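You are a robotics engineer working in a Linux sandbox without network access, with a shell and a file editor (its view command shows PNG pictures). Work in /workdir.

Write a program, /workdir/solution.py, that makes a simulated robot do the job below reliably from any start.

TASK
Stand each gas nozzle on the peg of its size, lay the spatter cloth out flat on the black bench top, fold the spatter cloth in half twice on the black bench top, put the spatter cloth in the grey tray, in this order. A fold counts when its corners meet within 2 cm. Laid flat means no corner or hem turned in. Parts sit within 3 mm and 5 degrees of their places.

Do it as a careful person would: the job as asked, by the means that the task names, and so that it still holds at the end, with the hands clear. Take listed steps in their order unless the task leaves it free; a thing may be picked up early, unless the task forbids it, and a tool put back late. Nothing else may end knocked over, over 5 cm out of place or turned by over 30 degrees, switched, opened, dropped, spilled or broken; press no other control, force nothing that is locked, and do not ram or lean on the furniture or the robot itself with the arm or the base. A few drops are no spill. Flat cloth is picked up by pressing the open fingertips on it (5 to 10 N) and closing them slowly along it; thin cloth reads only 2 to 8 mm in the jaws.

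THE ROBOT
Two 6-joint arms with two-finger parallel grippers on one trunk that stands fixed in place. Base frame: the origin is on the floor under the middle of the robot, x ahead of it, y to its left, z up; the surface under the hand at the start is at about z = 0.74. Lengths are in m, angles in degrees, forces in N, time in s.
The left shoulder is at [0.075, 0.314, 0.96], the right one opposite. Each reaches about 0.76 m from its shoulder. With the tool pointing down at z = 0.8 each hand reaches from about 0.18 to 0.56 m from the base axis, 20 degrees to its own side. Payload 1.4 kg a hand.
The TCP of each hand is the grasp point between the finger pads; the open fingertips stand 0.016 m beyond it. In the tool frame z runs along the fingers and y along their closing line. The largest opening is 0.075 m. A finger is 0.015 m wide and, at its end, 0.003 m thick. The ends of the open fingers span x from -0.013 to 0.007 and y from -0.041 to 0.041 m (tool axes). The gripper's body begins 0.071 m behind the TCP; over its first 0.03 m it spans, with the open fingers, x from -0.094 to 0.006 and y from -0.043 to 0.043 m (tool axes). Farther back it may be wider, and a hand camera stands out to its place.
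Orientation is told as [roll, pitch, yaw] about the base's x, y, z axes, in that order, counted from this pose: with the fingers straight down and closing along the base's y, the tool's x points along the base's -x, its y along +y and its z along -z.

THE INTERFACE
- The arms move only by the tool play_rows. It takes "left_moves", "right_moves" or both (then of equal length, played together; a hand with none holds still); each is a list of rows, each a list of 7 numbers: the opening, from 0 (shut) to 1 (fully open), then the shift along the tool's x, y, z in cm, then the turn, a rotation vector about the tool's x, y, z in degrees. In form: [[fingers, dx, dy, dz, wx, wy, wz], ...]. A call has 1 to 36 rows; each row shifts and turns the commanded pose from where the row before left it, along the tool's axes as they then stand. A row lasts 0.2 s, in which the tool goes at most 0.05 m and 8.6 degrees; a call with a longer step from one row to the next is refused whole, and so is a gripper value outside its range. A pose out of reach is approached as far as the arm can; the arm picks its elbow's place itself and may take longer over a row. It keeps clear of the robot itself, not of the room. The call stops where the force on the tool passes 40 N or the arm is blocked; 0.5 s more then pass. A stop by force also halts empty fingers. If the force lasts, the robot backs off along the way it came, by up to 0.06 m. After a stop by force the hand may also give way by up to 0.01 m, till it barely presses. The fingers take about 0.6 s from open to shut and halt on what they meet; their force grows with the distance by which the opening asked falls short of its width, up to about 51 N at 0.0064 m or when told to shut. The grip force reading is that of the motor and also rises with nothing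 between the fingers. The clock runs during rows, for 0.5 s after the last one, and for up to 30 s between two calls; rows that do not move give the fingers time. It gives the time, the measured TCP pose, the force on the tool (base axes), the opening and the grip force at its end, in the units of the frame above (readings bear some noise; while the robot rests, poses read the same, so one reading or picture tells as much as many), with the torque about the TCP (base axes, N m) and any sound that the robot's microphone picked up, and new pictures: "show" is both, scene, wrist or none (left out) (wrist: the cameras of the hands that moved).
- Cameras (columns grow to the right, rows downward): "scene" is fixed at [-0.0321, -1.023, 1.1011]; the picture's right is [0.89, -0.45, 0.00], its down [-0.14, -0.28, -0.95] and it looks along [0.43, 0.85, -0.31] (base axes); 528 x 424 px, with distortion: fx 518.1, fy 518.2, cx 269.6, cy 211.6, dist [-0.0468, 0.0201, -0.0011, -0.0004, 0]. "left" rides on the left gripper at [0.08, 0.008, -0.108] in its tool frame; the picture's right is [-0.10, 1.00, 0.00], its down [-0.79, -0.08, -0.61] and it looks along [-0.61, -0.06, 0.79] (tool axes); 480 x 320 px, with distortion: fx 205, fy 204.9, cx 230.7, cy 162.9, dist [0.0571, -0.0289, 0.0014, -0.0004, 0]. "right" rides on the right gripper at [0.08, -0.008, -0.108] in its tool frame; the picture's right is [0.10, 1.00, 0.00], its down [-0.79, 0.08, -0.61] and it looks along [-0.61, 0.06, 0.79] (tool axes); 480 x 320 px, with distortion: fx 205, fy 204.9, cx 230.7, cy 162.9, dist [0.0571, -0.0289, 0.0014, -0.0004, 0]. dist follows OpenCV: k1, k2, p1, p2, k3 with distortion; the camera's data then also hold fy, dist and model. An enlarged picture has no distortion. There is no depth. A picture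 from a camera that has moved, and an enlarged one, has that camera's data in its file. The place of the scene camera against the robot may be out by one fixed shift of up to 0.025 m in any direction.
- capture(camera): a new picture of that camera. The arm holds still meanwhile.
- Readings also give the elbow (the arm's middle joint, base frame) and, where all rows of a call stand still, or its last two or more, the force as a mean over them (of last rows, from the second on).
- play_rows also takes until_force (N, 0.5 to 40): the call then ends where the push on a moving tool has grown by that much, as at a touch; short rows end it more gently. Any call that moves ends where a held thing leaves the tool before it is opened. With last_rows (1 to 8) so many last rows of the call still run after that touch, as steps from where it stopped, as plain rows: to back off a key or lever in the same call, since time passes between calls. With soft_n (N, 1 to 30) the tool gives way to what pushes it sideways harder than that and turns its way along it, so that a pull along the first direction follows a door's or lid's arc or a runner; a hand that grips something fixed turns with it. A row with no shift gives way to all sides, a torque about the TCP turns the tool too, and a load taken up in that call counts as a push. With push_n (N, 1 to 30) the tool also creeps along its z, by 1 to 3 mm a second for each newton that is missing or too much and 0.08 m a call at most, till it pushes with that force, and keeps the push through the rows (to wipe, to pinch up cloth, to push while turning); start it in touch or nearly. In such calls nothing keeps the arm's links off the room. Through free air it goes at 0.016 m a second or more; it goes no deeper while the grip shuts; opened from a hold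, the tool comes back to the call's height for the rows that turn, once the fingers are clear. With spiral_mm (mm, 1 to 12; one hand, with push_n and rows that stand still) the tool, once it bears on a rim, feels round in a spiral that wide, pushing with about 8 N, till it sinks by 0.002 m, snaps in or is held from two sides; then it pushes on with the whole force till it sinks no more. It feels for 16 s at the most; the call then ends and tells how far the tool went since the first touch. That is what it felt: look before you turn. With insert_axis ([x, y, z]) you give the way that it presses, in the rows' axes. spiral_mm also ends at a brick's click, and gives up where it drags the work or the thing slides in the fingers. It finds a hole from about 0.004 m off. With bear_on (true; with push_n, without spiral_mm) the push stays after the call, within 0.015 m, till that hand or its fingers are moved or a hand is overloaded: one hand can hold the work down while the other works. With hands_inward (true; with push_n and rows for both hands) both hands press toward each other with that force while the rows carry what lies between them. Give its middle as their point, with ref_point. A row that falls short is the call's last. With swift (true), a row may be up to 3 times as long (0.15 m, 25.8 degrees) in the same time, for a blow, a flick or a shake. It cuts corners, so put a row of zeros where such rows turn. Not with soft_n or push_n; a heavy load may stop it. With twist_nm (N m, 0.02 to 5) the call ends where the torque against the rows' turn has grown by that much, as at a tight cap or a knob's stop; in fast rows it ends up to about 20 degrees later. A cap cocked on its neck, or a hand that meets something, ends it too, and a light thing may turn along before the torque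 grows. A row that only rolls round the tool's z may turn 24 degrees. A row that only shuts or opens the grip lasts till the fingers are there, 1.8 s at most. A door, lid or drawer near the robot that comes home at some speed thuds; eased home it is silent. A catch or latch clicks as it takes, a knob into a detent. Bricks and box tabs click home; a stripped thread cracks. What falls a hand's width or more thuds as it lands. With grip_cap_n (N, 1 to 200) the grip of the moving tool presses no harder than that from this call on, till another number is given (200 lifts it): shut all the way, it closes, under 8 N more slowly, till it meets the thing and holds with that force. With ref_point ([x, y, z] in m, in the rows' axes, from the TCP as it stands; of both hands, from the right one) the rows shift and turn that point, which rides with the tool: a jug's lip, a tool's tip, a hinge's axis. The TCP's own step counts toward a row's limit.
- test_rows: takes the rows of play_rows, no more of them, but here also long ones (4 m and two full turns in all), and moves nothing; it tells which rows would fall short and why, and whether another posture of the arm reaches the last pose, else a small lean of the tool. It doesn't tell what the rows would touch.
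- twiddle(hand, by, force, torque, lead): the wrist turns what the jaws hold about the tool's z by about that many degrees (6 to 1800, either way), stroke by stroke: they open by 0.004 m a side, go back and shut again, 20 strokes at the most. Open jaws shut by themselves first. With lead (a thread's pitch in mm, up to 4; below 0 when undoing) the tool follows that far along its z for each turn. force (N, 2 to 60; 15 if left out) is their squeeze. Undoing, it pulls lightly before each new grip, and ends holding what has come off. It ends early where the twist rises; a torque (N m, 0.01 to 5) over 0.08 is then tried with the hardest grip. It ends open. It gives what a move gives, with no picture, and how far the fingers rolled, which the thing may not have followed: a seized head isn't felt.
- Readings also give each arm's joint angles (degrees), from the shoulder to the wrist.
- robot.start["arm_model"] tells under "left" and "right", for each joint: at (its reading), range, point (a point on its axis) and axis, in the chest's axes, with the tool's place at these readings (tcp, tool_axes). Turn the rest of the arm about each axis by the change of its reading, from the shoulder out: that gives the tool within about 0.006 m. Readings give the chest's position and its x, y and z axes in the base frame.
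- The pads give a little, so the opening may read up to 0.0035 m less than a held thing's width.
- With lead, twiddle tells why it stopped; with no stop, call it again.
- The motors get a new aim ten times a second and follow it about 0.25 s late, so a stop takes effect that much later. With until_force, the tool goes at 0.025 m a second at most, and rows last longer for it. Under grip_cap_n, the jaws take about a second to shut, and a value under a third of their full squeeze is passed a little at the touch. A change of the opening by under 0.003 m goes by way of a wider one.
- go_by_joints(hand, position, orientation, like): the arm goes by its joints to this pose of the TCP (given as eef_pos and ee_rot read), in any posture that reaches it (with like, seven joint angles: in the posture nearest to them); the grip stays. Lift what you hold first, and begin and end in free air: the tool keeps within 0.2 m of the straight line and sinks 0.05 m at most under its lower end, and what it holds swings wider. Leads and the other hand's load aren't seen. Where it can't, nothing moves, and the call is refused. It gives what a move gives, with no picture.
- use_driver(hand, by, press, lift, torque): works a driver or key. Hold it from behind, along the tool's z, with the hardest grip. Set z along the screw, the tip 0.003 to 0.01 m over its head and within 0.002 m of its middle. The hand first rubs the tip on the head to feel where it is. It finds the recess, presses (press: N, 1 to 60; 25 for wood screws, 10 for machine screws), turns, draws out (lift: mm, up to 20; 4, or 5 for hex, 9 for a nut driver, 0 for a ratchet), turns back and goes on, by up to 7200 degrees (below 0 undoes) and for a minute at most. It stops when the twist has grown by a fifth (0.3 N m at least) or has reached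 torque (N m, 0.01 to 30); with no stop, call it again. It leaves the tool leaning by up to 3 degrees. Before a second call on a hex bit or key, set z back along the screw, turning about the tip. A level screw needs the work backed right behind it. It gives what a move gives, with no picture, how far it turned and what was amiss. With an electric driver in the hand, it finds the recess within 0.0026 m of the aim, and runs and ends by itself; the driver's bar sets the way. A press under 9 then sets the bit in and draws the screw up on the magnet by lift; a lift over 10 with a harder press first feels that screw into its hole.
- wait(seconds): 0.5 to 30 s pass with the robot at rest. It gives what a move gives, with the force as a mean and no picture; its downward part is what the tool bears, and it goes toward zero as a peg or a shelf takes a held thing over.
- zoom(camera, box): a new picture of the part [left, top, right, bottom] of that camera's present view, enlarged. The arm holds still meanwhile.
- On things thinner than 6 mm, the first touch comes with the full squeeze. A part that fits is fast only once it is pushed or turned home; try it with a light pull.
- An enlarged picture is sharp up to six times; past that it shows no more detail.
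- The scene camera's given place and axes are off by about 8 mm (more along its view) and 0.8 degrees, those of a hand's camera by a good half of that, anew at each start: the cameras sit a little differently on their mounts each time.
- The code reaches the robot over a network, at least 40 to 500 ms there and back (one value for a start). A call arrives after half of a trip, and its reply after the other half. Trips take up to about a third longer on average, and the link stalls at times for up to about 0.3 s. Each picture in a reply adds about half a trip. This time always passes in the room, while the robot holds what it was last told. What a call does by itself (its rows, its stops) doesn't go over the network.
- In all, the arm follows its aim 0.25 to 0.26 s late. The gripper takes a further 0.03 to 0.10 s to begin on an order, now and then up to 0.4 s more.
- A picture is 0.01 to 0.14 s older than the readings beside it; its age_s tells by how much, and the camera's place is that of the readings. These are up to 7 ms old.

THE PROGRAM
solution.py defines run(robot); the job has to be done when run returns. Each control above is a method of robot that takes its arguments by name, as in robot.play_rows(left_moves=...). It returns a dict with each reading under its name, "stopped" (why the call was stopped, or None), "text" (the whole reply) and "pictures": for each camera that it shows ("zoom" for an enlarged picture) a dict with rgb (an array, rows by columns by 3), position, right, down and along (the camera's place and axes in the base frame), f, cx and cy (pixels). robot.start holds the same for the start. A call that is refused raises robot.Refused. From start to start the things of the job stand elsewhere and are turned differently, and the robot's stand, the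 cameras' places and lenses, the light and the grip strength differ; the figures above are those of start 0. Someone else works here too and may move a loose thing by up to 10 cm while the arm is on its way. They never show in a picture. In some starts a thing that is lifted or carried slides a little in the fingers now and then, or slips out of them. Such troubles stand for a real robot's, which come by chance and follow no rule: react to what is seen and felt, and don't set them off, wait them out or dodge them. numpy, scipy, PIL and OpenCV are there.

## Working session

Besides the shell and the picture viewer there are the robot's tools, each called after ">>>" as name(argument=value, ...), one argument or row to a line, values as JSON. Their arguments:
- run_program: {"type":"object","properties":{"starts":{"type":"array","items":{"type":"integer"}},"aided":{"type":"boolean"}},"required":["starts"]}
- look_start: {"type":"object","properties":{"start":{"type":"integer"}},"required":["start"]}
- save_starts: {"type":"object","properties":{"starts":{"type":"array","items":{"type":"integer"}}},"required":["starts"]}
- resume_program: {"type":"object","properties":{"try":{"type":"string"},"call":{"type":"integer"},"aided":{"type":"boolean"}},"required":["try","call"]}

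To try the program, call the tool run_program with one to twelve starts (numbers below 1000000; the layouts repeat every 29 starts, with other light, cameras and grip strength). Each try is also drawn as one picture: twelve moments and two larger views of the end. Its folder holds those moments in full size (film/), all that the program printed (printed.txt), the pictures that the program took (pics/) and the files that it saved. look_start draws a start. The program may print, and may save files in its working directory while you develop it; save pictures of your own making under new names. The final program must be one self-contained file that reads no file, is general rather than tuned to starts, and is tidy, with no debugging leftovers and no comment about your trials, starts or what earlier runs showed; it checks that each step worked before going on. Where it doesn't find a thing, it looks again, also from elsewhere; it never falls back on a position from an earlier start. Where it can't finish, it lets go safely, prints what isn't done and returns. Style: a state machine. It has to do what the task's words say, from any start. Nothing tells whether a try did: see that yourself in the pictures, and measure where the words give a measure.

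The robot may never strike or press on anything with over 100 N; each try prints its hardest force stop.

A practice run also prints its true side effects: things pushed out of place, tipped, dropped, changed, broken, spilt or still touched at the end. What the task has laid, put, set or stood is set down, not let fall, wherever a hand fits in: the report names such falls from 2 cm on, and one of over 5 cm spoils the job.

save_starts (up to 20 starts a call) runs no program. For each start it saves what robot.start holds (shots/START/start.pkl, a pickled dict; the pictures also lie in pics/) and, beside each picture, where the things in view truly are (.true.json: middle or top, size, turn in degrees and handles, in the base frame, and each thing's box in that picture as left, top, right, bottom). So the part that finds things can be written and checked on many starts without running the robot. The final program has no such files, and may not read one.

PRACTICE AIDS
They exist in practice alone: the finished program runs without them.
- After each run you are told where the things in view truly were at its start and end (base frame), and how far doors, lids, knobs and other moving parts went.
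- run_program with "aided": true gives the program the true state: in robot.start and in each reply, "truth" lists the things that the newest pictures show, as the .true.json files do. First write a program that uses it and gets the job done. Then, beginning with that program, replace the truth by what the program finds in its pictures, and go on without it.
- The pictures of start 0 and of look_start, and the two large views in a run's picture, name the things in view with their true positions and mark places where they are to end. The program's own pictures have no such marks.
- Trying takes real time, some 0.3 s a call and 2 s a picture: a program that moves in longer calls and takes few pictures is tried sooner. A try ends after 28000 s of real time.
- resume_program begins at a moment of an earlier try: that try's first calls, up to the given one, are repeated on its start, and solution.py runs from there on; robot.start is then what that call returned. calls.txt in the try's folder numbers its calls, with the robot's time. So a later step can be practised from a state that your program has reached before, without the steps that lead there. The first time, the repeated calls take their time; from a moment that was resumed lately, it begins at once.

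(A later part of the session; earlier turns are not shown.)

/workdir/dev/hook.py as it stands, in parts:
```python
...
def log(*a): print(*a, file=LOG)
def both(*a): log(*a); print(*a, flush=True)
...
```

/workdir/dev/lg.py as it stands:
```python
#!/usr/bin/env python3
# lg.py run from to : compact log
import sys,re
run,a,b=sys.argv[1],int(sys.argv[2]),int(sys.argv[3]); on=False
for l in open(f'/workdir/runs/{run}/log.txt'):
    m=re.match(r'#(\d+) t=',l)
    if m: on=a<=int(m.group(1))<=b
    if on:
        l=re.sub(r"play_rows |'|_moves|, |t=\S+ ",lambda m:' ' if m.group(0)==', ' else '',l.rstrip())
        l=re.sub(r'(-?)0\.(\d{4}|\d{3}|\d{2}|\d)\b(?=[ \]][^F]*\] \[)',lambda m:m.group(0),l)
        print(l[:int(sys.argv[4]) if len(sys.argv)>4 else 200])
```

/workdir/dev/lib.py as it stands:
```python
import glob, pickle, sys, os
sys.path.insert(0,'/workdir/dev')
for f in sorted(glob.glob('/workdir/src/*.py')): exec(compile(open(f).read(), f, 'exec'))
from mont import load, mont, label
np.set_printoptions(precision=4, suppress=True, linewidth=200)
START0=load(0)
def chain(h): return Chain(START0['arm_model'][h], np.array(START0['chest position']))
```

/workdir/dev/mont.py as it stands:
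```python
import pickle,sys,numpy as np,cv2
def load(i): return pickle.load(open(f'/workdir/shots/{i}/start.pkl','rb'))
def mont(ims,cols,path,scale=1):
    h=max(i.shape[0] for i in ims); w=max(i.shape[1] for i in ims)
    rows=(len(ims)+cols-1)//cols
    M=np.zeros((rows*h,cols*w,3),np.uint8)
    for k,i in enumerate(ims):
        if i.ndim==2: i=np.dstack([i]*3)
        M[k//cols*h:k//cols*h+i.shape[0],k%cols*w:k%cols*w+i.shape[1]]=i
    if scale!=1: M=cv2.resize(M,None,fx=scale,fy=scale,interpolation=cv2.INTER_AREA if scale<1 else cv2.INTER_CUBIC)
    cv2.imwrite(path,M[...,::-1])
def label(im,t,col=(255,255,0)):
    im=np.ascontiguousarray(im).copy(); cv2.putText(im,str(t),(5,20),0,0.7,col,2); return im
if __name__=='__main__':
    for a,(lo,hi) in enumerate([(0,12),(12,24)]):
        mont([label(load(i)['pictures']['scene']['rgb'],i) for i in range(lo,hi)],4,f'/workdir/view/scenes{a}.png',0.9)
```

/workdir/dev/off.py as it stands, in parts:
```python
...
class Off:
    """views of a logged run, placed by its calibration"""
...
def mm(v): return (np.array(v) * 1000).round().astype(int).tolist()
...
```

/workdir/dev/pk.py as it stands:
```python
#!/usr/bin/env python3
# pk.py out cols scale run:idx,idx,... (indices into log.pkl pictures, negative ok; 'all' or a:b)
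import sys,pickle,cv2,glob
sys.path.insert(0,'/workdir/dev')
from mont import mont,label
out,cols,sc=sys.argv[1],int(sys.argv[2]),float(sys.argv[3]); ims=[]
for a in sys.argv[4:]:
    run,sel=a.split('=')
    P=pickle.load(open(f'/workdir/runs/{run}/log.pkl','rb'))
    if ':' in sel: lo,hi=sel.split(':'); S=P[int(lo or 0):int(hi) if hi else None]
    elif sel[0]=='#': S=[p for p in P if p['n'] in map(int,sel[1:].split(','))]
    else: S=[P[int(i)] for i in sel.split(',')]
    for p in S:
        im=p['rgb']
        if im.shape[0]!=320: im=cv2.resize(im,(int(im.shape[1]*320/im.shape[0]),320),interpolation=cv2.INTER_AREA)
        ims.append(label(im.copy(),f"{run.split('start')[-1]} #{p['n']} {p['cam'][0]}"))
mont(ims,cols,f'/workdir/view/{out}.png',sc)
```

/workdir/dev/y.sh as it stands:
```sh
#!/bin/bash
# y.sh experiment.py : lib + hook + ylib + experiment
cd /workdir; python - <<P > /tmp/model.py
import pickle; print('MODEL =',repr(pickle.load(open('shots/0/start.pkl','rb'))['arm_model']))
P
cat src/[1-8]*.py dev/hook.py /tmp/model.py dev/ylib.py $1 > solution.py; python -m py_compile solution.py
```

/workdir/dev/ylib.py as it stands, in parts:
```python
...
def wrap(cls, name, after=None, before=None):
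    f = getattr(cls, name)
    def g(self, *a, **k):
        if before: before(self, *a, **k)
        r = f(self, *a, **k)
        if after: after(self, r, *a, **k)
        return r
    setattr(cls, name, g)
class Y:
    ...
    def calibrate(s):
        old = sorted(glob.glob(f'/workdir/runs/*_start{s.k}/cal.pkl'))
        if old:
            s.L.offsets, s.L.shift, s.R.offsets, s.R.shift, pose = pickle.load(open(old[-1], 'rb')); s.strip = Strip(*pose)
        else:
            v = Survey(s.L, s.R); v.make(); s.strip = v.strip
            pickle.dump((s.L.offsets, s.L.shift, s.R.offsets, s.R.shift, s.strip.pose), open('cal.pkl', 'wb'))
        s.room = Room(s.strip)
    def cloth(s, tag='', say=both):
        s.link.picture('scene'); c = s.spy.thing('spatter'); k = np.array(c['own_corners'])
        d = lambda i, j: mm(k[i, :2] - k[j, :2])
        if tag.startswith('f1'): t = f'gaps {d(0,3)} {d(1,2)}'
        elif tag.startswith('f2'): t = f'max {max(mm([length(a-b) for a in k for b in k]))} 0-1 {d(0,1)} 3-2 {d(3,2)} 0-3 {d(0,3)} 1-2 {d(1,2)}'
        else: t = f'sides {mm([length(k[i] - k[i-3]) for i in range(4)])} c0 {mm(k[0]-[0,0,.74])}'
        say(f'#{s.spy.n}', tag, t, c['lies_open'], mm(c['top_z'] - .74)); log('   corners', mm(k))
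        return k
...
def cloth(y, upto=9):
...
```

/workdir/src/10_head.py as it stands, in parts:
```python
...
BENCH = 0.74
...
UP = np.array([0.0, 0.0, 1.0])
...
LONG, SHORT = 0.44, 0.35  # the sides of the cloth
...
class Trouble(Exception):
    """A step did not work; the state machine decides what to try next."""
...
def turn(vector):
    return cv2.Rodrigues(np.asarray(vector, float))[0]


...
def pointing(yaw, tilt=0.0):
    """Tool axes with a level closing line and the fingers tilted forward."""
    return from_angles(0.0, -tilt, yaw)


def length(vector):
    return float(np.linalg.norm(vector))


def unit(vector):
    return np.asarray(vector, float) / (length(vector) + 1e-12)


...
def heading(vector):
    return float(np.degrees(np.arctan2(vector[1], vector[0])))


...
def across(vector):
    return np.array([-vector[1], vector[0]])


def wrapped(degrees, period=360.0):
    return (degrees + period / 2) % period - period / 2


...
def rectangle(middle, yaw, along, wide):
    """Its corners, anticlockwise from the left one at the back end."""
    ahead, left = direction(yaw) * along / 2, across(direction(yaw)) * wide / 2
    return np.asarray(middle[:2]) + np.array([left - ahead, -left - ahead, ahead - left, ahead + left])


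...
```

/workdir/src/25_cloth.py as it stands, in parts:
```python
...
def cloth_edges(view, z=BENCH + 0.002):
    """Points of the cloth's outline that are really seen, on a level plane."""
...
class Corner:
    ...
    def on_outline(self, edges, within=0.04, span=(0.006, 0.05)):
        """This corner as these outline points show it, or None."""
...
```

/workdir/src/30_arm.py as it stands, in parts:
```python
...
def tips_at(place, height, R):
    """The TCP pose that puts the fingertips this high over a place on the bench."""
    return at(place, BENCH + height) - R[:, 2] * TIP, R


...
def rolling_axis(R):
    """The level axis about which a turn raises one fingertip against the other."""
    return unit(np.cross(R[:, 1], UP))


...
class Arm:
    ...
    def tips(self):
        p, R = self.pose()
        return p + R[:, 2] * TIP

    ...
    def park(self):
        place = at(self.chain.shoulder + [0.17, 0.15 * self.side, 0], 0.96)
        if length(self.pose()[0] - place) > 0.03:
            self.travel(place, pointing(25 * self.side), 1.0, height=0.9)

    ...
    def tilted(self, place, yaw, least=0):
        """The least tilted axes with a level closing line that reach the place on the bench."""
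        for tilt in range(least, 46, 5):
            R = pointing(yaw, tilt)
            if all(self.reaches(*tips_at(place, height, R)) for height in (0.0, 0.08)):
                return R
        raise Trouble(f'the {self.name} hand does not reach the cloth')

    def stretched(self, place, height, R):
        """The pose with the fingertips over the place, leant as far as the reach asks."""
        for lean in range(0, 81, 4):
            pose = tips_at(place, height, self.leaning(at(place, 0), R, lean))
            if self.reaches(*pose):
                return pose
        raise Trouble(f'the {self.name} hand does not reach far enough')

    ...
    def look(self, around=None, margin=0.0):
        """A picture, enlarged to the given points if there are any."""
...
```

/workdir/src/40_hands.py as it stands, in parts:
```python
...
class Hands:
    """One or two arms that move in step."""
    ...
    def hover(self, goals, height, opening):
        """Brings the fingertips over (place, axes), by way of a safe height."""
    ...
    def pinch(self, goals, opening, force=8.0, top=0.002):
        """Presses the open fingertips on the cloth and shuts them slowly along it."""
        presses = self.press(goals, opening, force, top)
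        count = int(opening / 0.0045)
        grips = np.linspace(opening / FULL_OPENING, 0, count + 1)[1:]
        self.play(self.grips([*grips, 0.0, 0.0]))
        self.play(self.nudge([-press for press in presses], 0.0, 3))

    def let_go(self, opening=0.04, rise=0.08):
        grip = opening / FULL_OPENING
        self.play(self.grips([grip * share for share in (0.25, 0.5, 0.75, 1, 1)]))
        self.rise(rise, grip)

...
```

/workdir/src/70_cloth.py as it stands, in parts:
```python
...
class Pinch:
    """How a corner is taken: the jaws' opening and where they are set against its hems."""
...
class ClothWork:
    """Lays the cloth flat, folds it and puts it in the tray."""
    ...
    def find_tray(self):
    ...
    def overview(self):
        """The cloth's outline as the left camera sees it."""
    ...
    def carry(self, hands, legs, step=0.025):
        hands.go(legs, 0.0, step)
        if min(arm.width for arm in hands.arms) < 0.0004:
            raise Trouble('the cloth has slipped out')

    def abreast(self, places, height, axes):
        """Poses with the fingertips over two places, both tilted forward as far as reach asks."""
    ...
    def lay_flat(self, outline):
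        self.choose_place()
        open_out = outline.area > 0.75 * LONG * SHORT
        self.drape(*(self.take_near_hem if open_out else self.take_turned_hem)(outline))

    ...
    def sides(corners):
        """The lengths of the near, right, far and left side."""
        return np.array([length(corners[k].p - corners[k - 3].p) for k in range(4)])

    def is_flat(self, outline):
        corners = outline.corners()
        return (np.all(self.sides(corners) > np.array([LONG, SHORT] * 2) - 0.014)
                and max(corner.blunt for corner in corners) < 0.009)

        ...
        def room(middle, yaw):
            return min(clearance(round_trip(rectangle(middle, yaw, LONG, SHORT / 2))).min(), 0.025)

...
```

View /workdir/view/a.png

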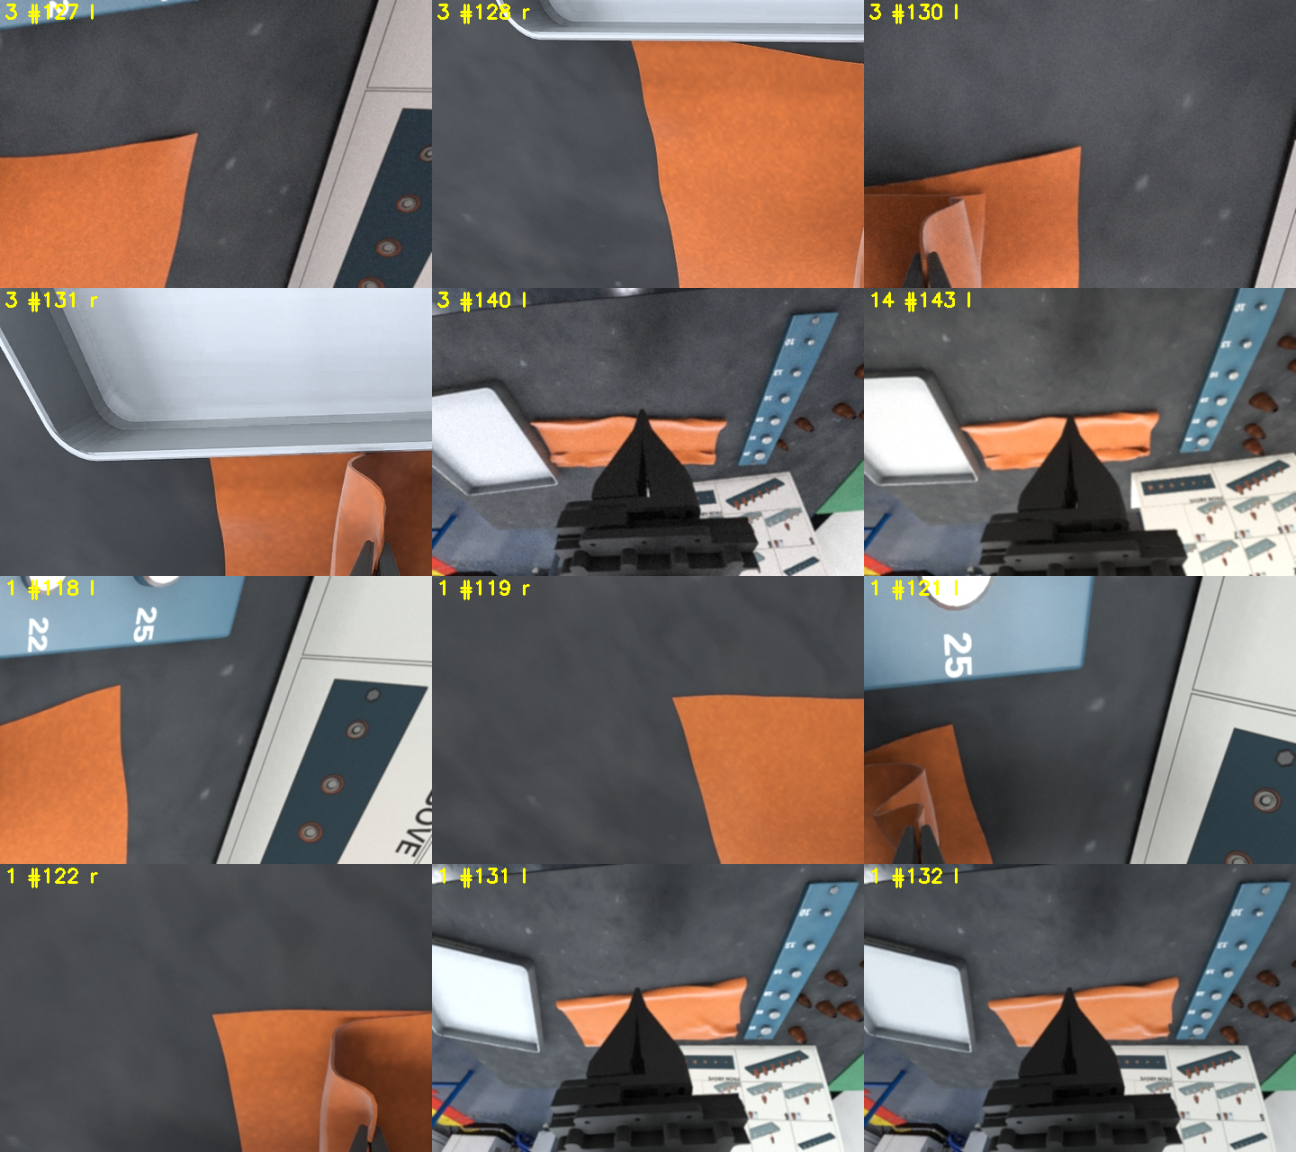

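```bash
cd /workdir; cat > dev/tr.py <<'E'
#!/usr/bin/env python3
# tr.py run from to : true cloth corners and believed fingertips at each picture
import sys
exec(open('/workdir/dev/off.py').read())
o=Off(sys.argv[1]); a,b=int(sys.argv[2]),int(sys.argv[3]); last=None
for i,p in enumerate(o.P):
    if not a<=p['n']<=b: continue
    c=[t for t in p['truth'] or [] if t['name'].startswith('spatter')]
    if not c or p['state'].get('time_s')==last: continue
    last=p['state'].get('time_s'); o.reading=p['state']
    f=lambda v:','.join(map(str,mm(np.array(v)-[0,0,.74])))
    print(f"#{p['n']}",' '.join(f(k) for k in c[0]['own_corners']),'| L',f(o.L.tips()),'R',f(o.R.tips()))
E
python dev/tr.py 037_start3 84 136; echo; python dev/tr.py 037_start1 98 127; echo; python dev/tr.py 037_start14 91 139; echo;  python dev/tr.py 037_start24 44 77; python dev/lg.py 037_start24 60 77 200
```

```text
#84 296,282,1 322,-138,1 659,-149,1 643,288,1 | L 303,272,96 R 299,-126,93
#87 296,282,1 322,-138,1 659,-149,1 643,288,1 | L 310,74,237 R 230,-448,207
#90 296,282,1 322,-138,1 659,-149,1 643,288,1 | L 302,266,79 R 299,-118,82
#108 309,282,19 310,-136,1 645,-156,1 637,283,1 | L 301,270,3 R 296,-125,76
#119 309,282,20 295,-138,1 633,-165,1 637,274,1 | L 302,270,3 R 286,-119,75
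#127 473,275,186 461,-148,159 614,-175,1 637,258,1 | L 468,264,168 R 457,-136,158
#130 569,257,72 538,-167,56 614,-175,1 635,258,1 | L 562,245,55 R 533,-155,54
#136 594,252,14 565,-176,5 617,-178,1 635,257,1 | L 597,264,81 R 574,-168,88

#98 246,258,1 263,-180,4 610,-184,1 599,249,1 | L 259,229,96 R 260,-173,95
#101 246,258,1 263,-180,4 610,-184,1 599,249,1 | L 270,28,235 R 232,-450,208
#104 246,258,1 263,-180,4 610,-184,1 599,249,1 | L 258,240,75 R 268,-164,80
#118 432,235,171 446,-180,183 608,-180,1 547,254,1 | L 435,223,167 R 442,-180,170
#121 532,244,59 539,-172,69 607,-181,1 547,254,1 | L 535,231,56 R 534,-172,56
#127 591,254,6 630,-173,1 608,-179,1 546,255,1 | L 572,240,76 R 572,-180,93

#91 239,228,1 243,-212,1 595,-218,1 592,219,1 | L 238,218,98 R 239,-185,97
#94 239,228,1 243,-212,1 595,-218,1 592,219,1 | L 256,16,237 R 229,-448,206
#97 239,228,1 243,-212,1 595,-218,1 592,219,1 | L 230,204,74 R 232,-200,77
#110 254,225,4 233,-206,1 587,-208,1 559,231,1 | L 241,209,4 R 236,-199,76
#122 255,224,4 218,-204,1 574,-217,1 562,223,1 | L 242,208,4 R 225,-193,75
#130 416,216,168 403,-205,179 557,-231,1 565,209,1 | L 407,201,166 R 397,-198,163
#133 496,202,59 487,-221,73 561,-232,1 560,206,1 | L 486,188,56 R 480,-213,57
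#139 516,193,22 512,-231,14 570,-235,1 559,203,1 | L 517,203,80 R 520,-233,83

#44 275,181,1 301,-251,1 651,-238,1 626,198,1 | L 337,189,90 R 299,-227,96
#47 275,181,1 301,-251,1 651,-238,1 626,198,1 | L 313,-12,237 R 234,-450,207
#50 275,181,1 301,-251,1 651,-238,1 626,198,1 | L 406,78,234 R 234,-450,207
#53 275,181,1 301,-251,1 651,-238,1 626,198,1 | L 381,-93,239 R 234,-450,207
#56 275,181,1 301,-251,1 651,-238,1 626,198,1 | L 336,228,229 R 234,-451,207
#59 275,181,1 301,-251,1 651,-238,1 626,198,1 | L 282,170,80 R 297,-229,79
#75 457,167,181 482,-253,175 649,-240,1 618,196,1 | L 453,162,173 R 473,-245,169
#60 zoom {camera: right box: [98 0 383 189]}
#61 {left: 2 right: 2} | l [0.2791 0.1713 0.7992] [2.8 0.9 -85.7] F[-0.6 1.5 0.4] w0.0381 0.0 | r [0.2987 -0.2336 0.7986] [-3.9 -1.3 96.2] F[-0.6 0.1 0.7] w0.0381 0.0
#62 {left: 2 right: 2} | l [0.2785 0.1708 0.7686] [2.2 1.5 -85.9] F[0.3 -1.0 0.2] w0.0381 0.0 | r [0.2976 -0.2346 0.7703] [-3.7 -0.9 96.2] F[-0.2 -0.2 1.0] w0.0381 0.1
#63 {left: 1 right: 1} | l [0.2785 0.1707 0.7688] [2.3 1.5 -86.0] F[0.1 1.0 -1.0] w0.0381 0.1 | r [0.2977 -0.2349 0.7703] [-3.7 -0.9 96.2] F[-0.5 0.8 0.7] w0.0381 0.2
#64 {left: 12 right: 12} | l [0.2785 0.1682 0.7575] [2.6 0.2 -86.3] F[0.5 0.5 7.4] w0.0381 0.0 | r [0.2962 -0.2356 0.7561] [-3.2 -1.2 96.0] F[-0.7 0.8 7.6] w0.0381 0.4
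#65 {left: 3 right: 3} | l [0.2784 0.1681 0.7576] [2.6 0.2 -86.3] F[0.0 -0.3 6.5] w0.0381 0.2 | r [0.2964 -0.2356 0.7559] [-2.7 -1.0 96.0] F[-0.8 0.2 7.8] w0.0381 0.1
#66 {left: 3 right: 3} | l [0.2784 0.1681 0.7577] [3.1 0.2 -86.3] F[1.1 -0.8 7.1] w0.0379 0.1 | r [0.2964 -0.2355 0.7559] [-2.8 -1.1 95.9] F[-0.2 0.9 8.6] w0.0381 0.1
#67 {left: 3 right: 3} | l [0.2784 0.1681 0.7577] [3.1 0.2 -86.3] F[0.7 0.1 6.1] w0.0379 0.0 | r [0.2964 -0.2351 0.756] [-2.9 -1.1 96.0] F[-0.5 1.0 9.5] w0.0381 0.1
#68 {left: 3 right: 3} | l [0.2786 0.1684 0.7577] [3.0 0.2 -86.2] F[0.5 -0.7 6.7] w0.0379 0.0 | r [0.2964 -0.2351 0.756] [-2.9 -1.1 96.0] F[0.0 1.5 9.0] w0.0381 0.5
#69 {left: 3 right: 3} | l [0.2787 0.1687 0.7577] [3.0 0.2 -86.1] F[-0.5 0.1 4.9] w0.0381 0.0 | r [0.2964 -0.2351 0.756] [-2.9 -1.0 96.0] F[0.8 1.5 8.0] w0.0381 0.2
#70 {left: 3 right: 3} | l [0.2782 0.1681 0.7574] [2.9 0.3 -86.3] F[-0.3 0.5 8.4] w0.0379 0.1 | r [0.2963 -0.2351 0.756] [-2.9 -1.1 96.0] F[-0.1 0.1 8.4] w0.0381 0.7
#71 {left: 3 right: 3} | l [0.2783 0.1681 0.7574] [2.9 0.3 -86.3] F[-0.6 -0.5 7.7] w0.0379 0.0 | r [0.2963 -0.2351 0.756] [-2.9 -1.1 96.0] F[-0.9 0.4 7.5] w0.0381 0.4
#72 {left: 10 right: 10} | l [0.283 0.1646 0.7592] [3.4 0.0 -86.3] F[0.2 0.8 1.5] w0.0044 0.6 | r [0.3004 -0.2361 0.7582] [-4.0 -0.6 95.9] F[-0.3 1.2 0.8] w0.0046 2.3 {stopped: stopped in row 7 (left 
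#73 {left: 3 right: 3} | l [0.2875 0.1644 0.7625] [4.3 0.2 -86.1] F[-0.4 -0.1 0.3] w0.0017 49.9 | r [0.3065 -0.234 0.7636] [-5.3 -0.4 96.1] F[0.3 0.4 0.0] w0.0009 50.1
#73 pinch [(l 1.7) (r 0.9)]
   tips off [[8 -6 4] [8 1 6]]
#74 {left: 13 right: 13} | l [0.4555 0.1667 0.9325] [1.6 1.1 -85.2] F[-3.0 0.7 -1.1] w0.0017 49.4 | r [0.4781 -0.241 0.9297] [-2.2 -0.6 92.1] F[-4.0 0.7 -1.3] w0.0005 50.4
#75 zoom {camera: left box: [262 0 449 125]}
#76 zoom {camera: right box: [6 0 197 126]}
#77 {left: 11 right: 11} | l [0.5496 0.1751 0.813] [4.0 0.2 -83.6] F[-3.9 0.3 -0.4] w0.0017 50.3 | r [0.5776 -0.2324 0.8167] [-5.6 -1.1 92.7] F[-4.8 0.2 -0.1] w0.0003 50.1
#77 TROUBLE the cloth has slipped out
Traceback (most recent call last):
  File "solution.py" line 1886 in run
    try: go(y)
         ~~^^^
  File "solution.py" line 1998 in go
    else: cloth(y)
          ~~~~~^^^
  File "solution.py" line 1920 in cloth
    W.fold(c W.FIRST_FOLD SHORT False); y.cloth(f1); both(  used mm(W.note[used]) moved mm(np.subtract(W.note[far2] W.note[far])))
    ~~~~~~^^^^^^^^^^^^^^^^^^^^^^^^^^^^^^^
  File "solution.py" line 1710 in fold
    self.carry(self.hands [leg(before_far(used + 0.75 * rest) 0.85 * apex),
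    ~~~~~~~~~~^^^^^^^^^^^^^^^^^^^^^^^^^^^^^^^^^^^^^^^^^^^^^^^^^^^^^^^^^^^^^^^
  File "solution.py" line 1595 in carry
    raise Trouble(the cloth has slipped out)
<run_path>.Trouble: the cloth has slipped out

real 374
```

```bash
cd /workdir; python dev/pk.py a 4 0.7 037_start3=#20,42,61,91 037_start5=#22,23,54,55,56,78,79,80 037_start1=#62,63,104,105 037_start14=#50,51,72,73; python dev/lg.py 037_start3 50 54 200; grep "^#[0-9]* t.* zoom" runs/037_start5/log.txt | cut -d' ' -f1,5 | tr '\n' ' '
```

```text
#50 {left: 19 right: 19} | l [0.6173 0.2386 1.0931] [2.4 -59.1 -0.1] F[-3.8 0.5 -2.5] w0.0022 52.2 | r [0.6176 -0.0987 1.0884] [-2.6 -59.1 6.3] F[-0.4 -0.7 0.2] w0.0022 52.4
#51 {left: 25 right: 25} | l [0.3134 0.2488 0.7617] [-0.8 -0.9 3.3] F[2.2 -1.4 -1.9] w0.0022 52.1 | r [0.3132 -0.0892 0.7625] [4.9 -1.0 2.5] F[1.9 2.3 -1.6] w0.0022 52.1
#52 {left: 16 right: 16} | l [0.3109 0.2762 0.7572] [1.0 -1.1 3.4] F[1.3 -2.0 -0.1] w0.0449 0.2 | r [0.3122 -0.114 0.7591] [3.7 -1.1 1.8] F[1.2 2.2 4.0] w0.0451 0.1
#53 {left: 5 right: 5} | l [0.3062 0.2767 0.8549] [1.0 -0.6 3.3] F[-1.6 0.6 -0.2] w0.0447 0.0 | r [0.3041 -0.124 0.8501] [1.5 0.8 2.0] F[0.3 1.0 -1.1] w0.0454 0.0
#54 capture {camera: scene}
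#54 laid sides [426 338 437 351] c0 [290 286 1] 1.0 7
   corners [[290 286 741] [319 -139 741] [657 -146 741] [641 291 741]]
#11 'left', #23 'right', #52 'left', #53 'right', #74 'left', #75 'right', #108 'left', #109 'right', #111 'right', #113 'right', #115 'right', 
```

View /workdir/view/a.png

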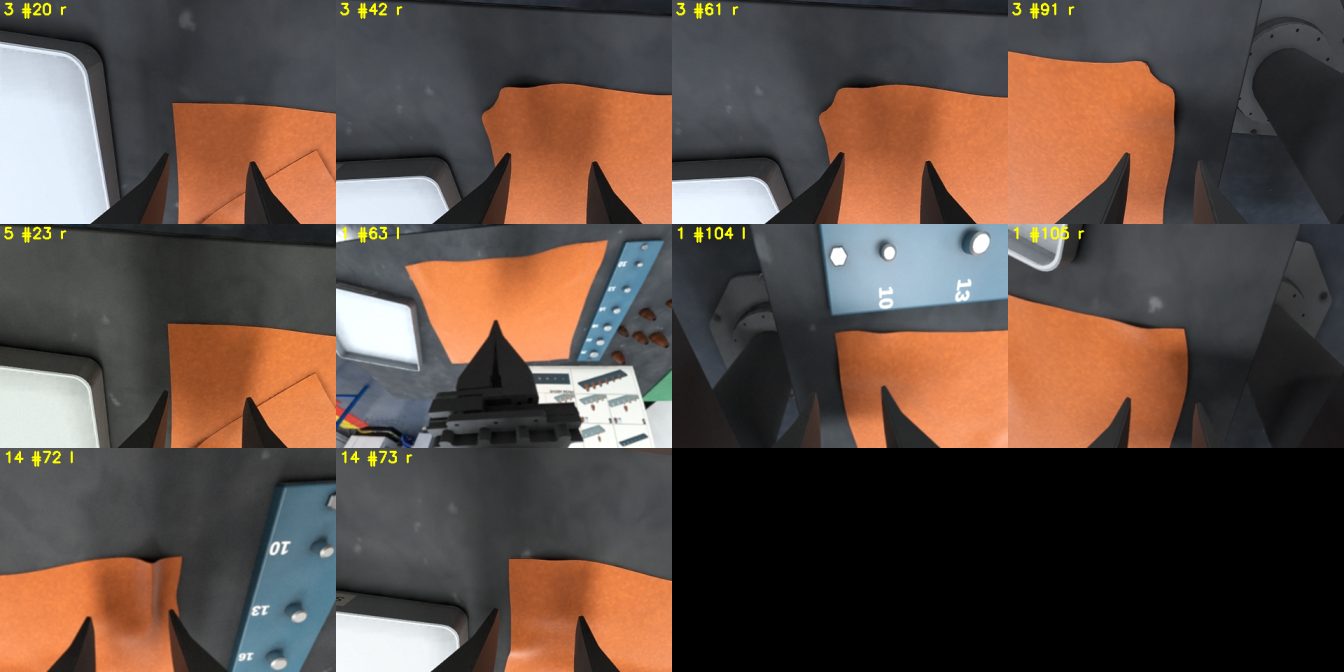

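```bash
cd /workdir; cat > dev/y5.py <<'E'
def corner_errs(k):
    """each true corner against the best fitting flat rectangle"""
    P = k[:, :2] - k[:, :2].mean(0); Q = rectangle((0, 0), 0, SHORT, LONG)
    a = np.arctan2((Q[:, 0] * P[:, 1] - Q[:, 1] * P[:, 0]).sum(), (Q * P).sum()); Rz = turn(UP * a)[:2, :2]
    return round(np.degrees(a))
def mid_fold1(W, corners, opening=.04, inset=.02):
    hands = W.hands; ends = {y.L: [corners[0], corners[3]], y.R: [corners[1], corners[2]]}
    def goal(arm, edges=None):
        a, b = ends[arm]; way = unit(b.p - a.p); inward = -across(way) * arm.side; mid = (a.p + b.p) / 2
        if edges is not None:
            al, inn = ((edges - mid) @ np.array([way, inward]).T).T; inn = inn[(np.abs(al) < .025) & (np.abs(inn) < .04)]
            if len(inn): mid = mid + inward * np.median(inn)
        place = mid + inward * inset
        return place, arm.tilted(place, heading(inward))
    goals = {arm: goal(arm) for arm in W.arms}
    hands.hover(list(goals.values()), .075, opening)
    for arm in W.arms:
        edges = cloth_edges(W.look(arm)); f = [c.on_outline(edges, .05, (.01, .06)) for c in ends[arm]]
        if None in f: both('  corner missing', arm.name, f.index(None))
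        ends[arm] = [a or b for a, b in zip(f, ends[arm])]; goals[arm] = goal(arm, edges)
    k = y.cloth('', log)
    both('  mid err', [mm(goals[arm][0] - (k[i] + k[j])[:2] / 2) for arm, i, j in ((y.L, 0, 3), (y.R, 1, 2))])
    hands.pinch(list(goals.values()), opening, 8.0, .0015)
    if min(a.width for a in W.arms) < .0009: raise Trouble('no hold')
    P = np.array([arm.tips()[:2] for arm in W.arms]); span = length(P[0] - P[1]) + .005; mid = P.mean(0)
    def leg(x, h, tilt=0):
        return W.abreast([(x, W.middle + arm.side * span / 2) for arm in W.arms], h, [turn([0, -np.radians(tilt), 0]) @ pointing(-90 * arm.side) for arm in W.arms])
    W.carry(hands, [[tips_at(p, .19, R) for p, (_, R) in zip(P, goals.values())]], .02)
    x = W.near + .175 + .11; hang = SHORT / 2 - opening / 2
    W.carry(hands, [leg(x, .195)], .02); y.cloth('f1 hang', log)
    W.carry(hands, [leg(x - .03, hang - .008), leg(x - .1, hang - .065, 15), leg(x - hang - .04, .012, 35)], .015)
    hands.let_go(.02)
def mid_fold2(W, corners, share, opening, force=9.0):
    def goal(arm):
        c = [q.p for q in corners]; a, b = (c[0] + c[1]) / 2, (c[2] + c[3]) / 2
        place = a + (b - a) * share
        return place, arm.tilted(place, heading(across(c[0] + c[3] - c[1] - c[2])) + 180 if 0 else wrapped(heading(c[0] + c[3] - c[1] - c[2]) - 90, 180))
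    arm = y.L if np.mean([c.p[1] for c in corners]) > .03 else y.R
    (y.R if arm is y.L else y.L).park(); hands = Hands(arm)
    p, R = goal(arm); hands.hover([(p + [.02, 0], R)], .11, opening)
    edges = cloth_edges(W.look(arm), BENCH + .003); f = [c.on_outline(edges, .05, (.015, .07)) for c in corners]
    if None in f: both('  corner missing', f.index(None))
    corners = [a or b for a, b in zip(f, corners)]; p, R = goal(arm)
    k = y.cloth('', log); both('  mid2 err', mm(p - k[:, :2].mean(0)), 'yaw', round(heading(rolling_axis(R)) - heading(k[0] + k[3] - k[1] - k[2]) + 90, 1))
    hands.pinch([(p, R)], opening, force, .003)
    if arm.width < .0009: raise Trouble('no hold')
    p = arm.tips()[:2]; hang = LONG / 2 - opening / 2
    W.carry(hands, [[arm.stretched(p, hang + .04, R)]], .02); y.cloth('f2 hang')
    t = W.room.tray; way = np.array([0, -1.0]); end = np.array([np.clip(t.p[0], W.near + .1, W.near + .2), W.middle - .1]); s = end - way * (hang + .04)
    def leg(d, h, tilt=0): return [arm.stretched(s + way * d, h, turn([np.radians(tilt), 0, 0]) @ pointing(0))]
    W.carry(hands, [leg(0, hang + .04)], .02)
    W.carry(hands, [leg(.03, hang - .008), leg(.1, hang - .065, 15), leg(hang + .04, .016, 30)], .015)
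    hands.let_go(.025); arm.park()
def go(y):
    y.calibrate()
    along, spread = {3: (.055, 1), 5: (.055, 1), 10: (.055, 1), 1: (.033, 0), 14: (.033, 0)}.get(y.k, (.055, 0))
    ClothWork.HEM = Pinch(.045, along, .014); d = along - .033
    wrap(ClothWork, 'drape', before=None)
    f1, f2 = ClothWork.take_turned_hem, ClothWork.take_near_hem
    def g1(s, o): a, b = f1(s, o); return a - d, b
    def g2(s, o): a, b = f2(s, o); return min(a, .372 - 2 * d), b
    ClothWork.take_turned_hem, ClothWork.take_near_hem = g1, g2
    sp = Hands.spread
    def rel(h):
        for arm in h.arms: arm.look([arm.tips()], .05)
        y.cloth('held', log)
        sp(h) if spread else h.let_go(.045, .1)
    Hands.spread = rel
    W = ClothWork(y.L, y.R, y.room); y.L.park(); W.find_tray(); both('variant', along, spread)
    for k in range(4):
        O = W.overview(); c = O.corners()
        if k: log('  seen', mm(W.sides(c)), mm([q.blunt for q in c]), W.is_flat(O))
        if k == 3 or (k == 2 and O.area > .96 * LONG * SHORT): break
        W.lay_flat(O); y.cloth('laid')
    mid_fold1(W, c); y.cloth('f1')
    c = W.overview().corners(); both('  seen', mm(W.sides(c)))
    share, opening = {3: (.5, .05), 5: (.5, .07), 10: (.7, .06), 1: (.3, .06), 14: (.5, .06), 16: (.7, .07), 21: (.15, .06), 24: (.85, .06)}[y.k]; both('variant', share, opening)
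    mid_fold2(W, c, share, opening); y.cloth('f2')
E
dev/y.sh dev/y5.py
```

```text
(no output)
```

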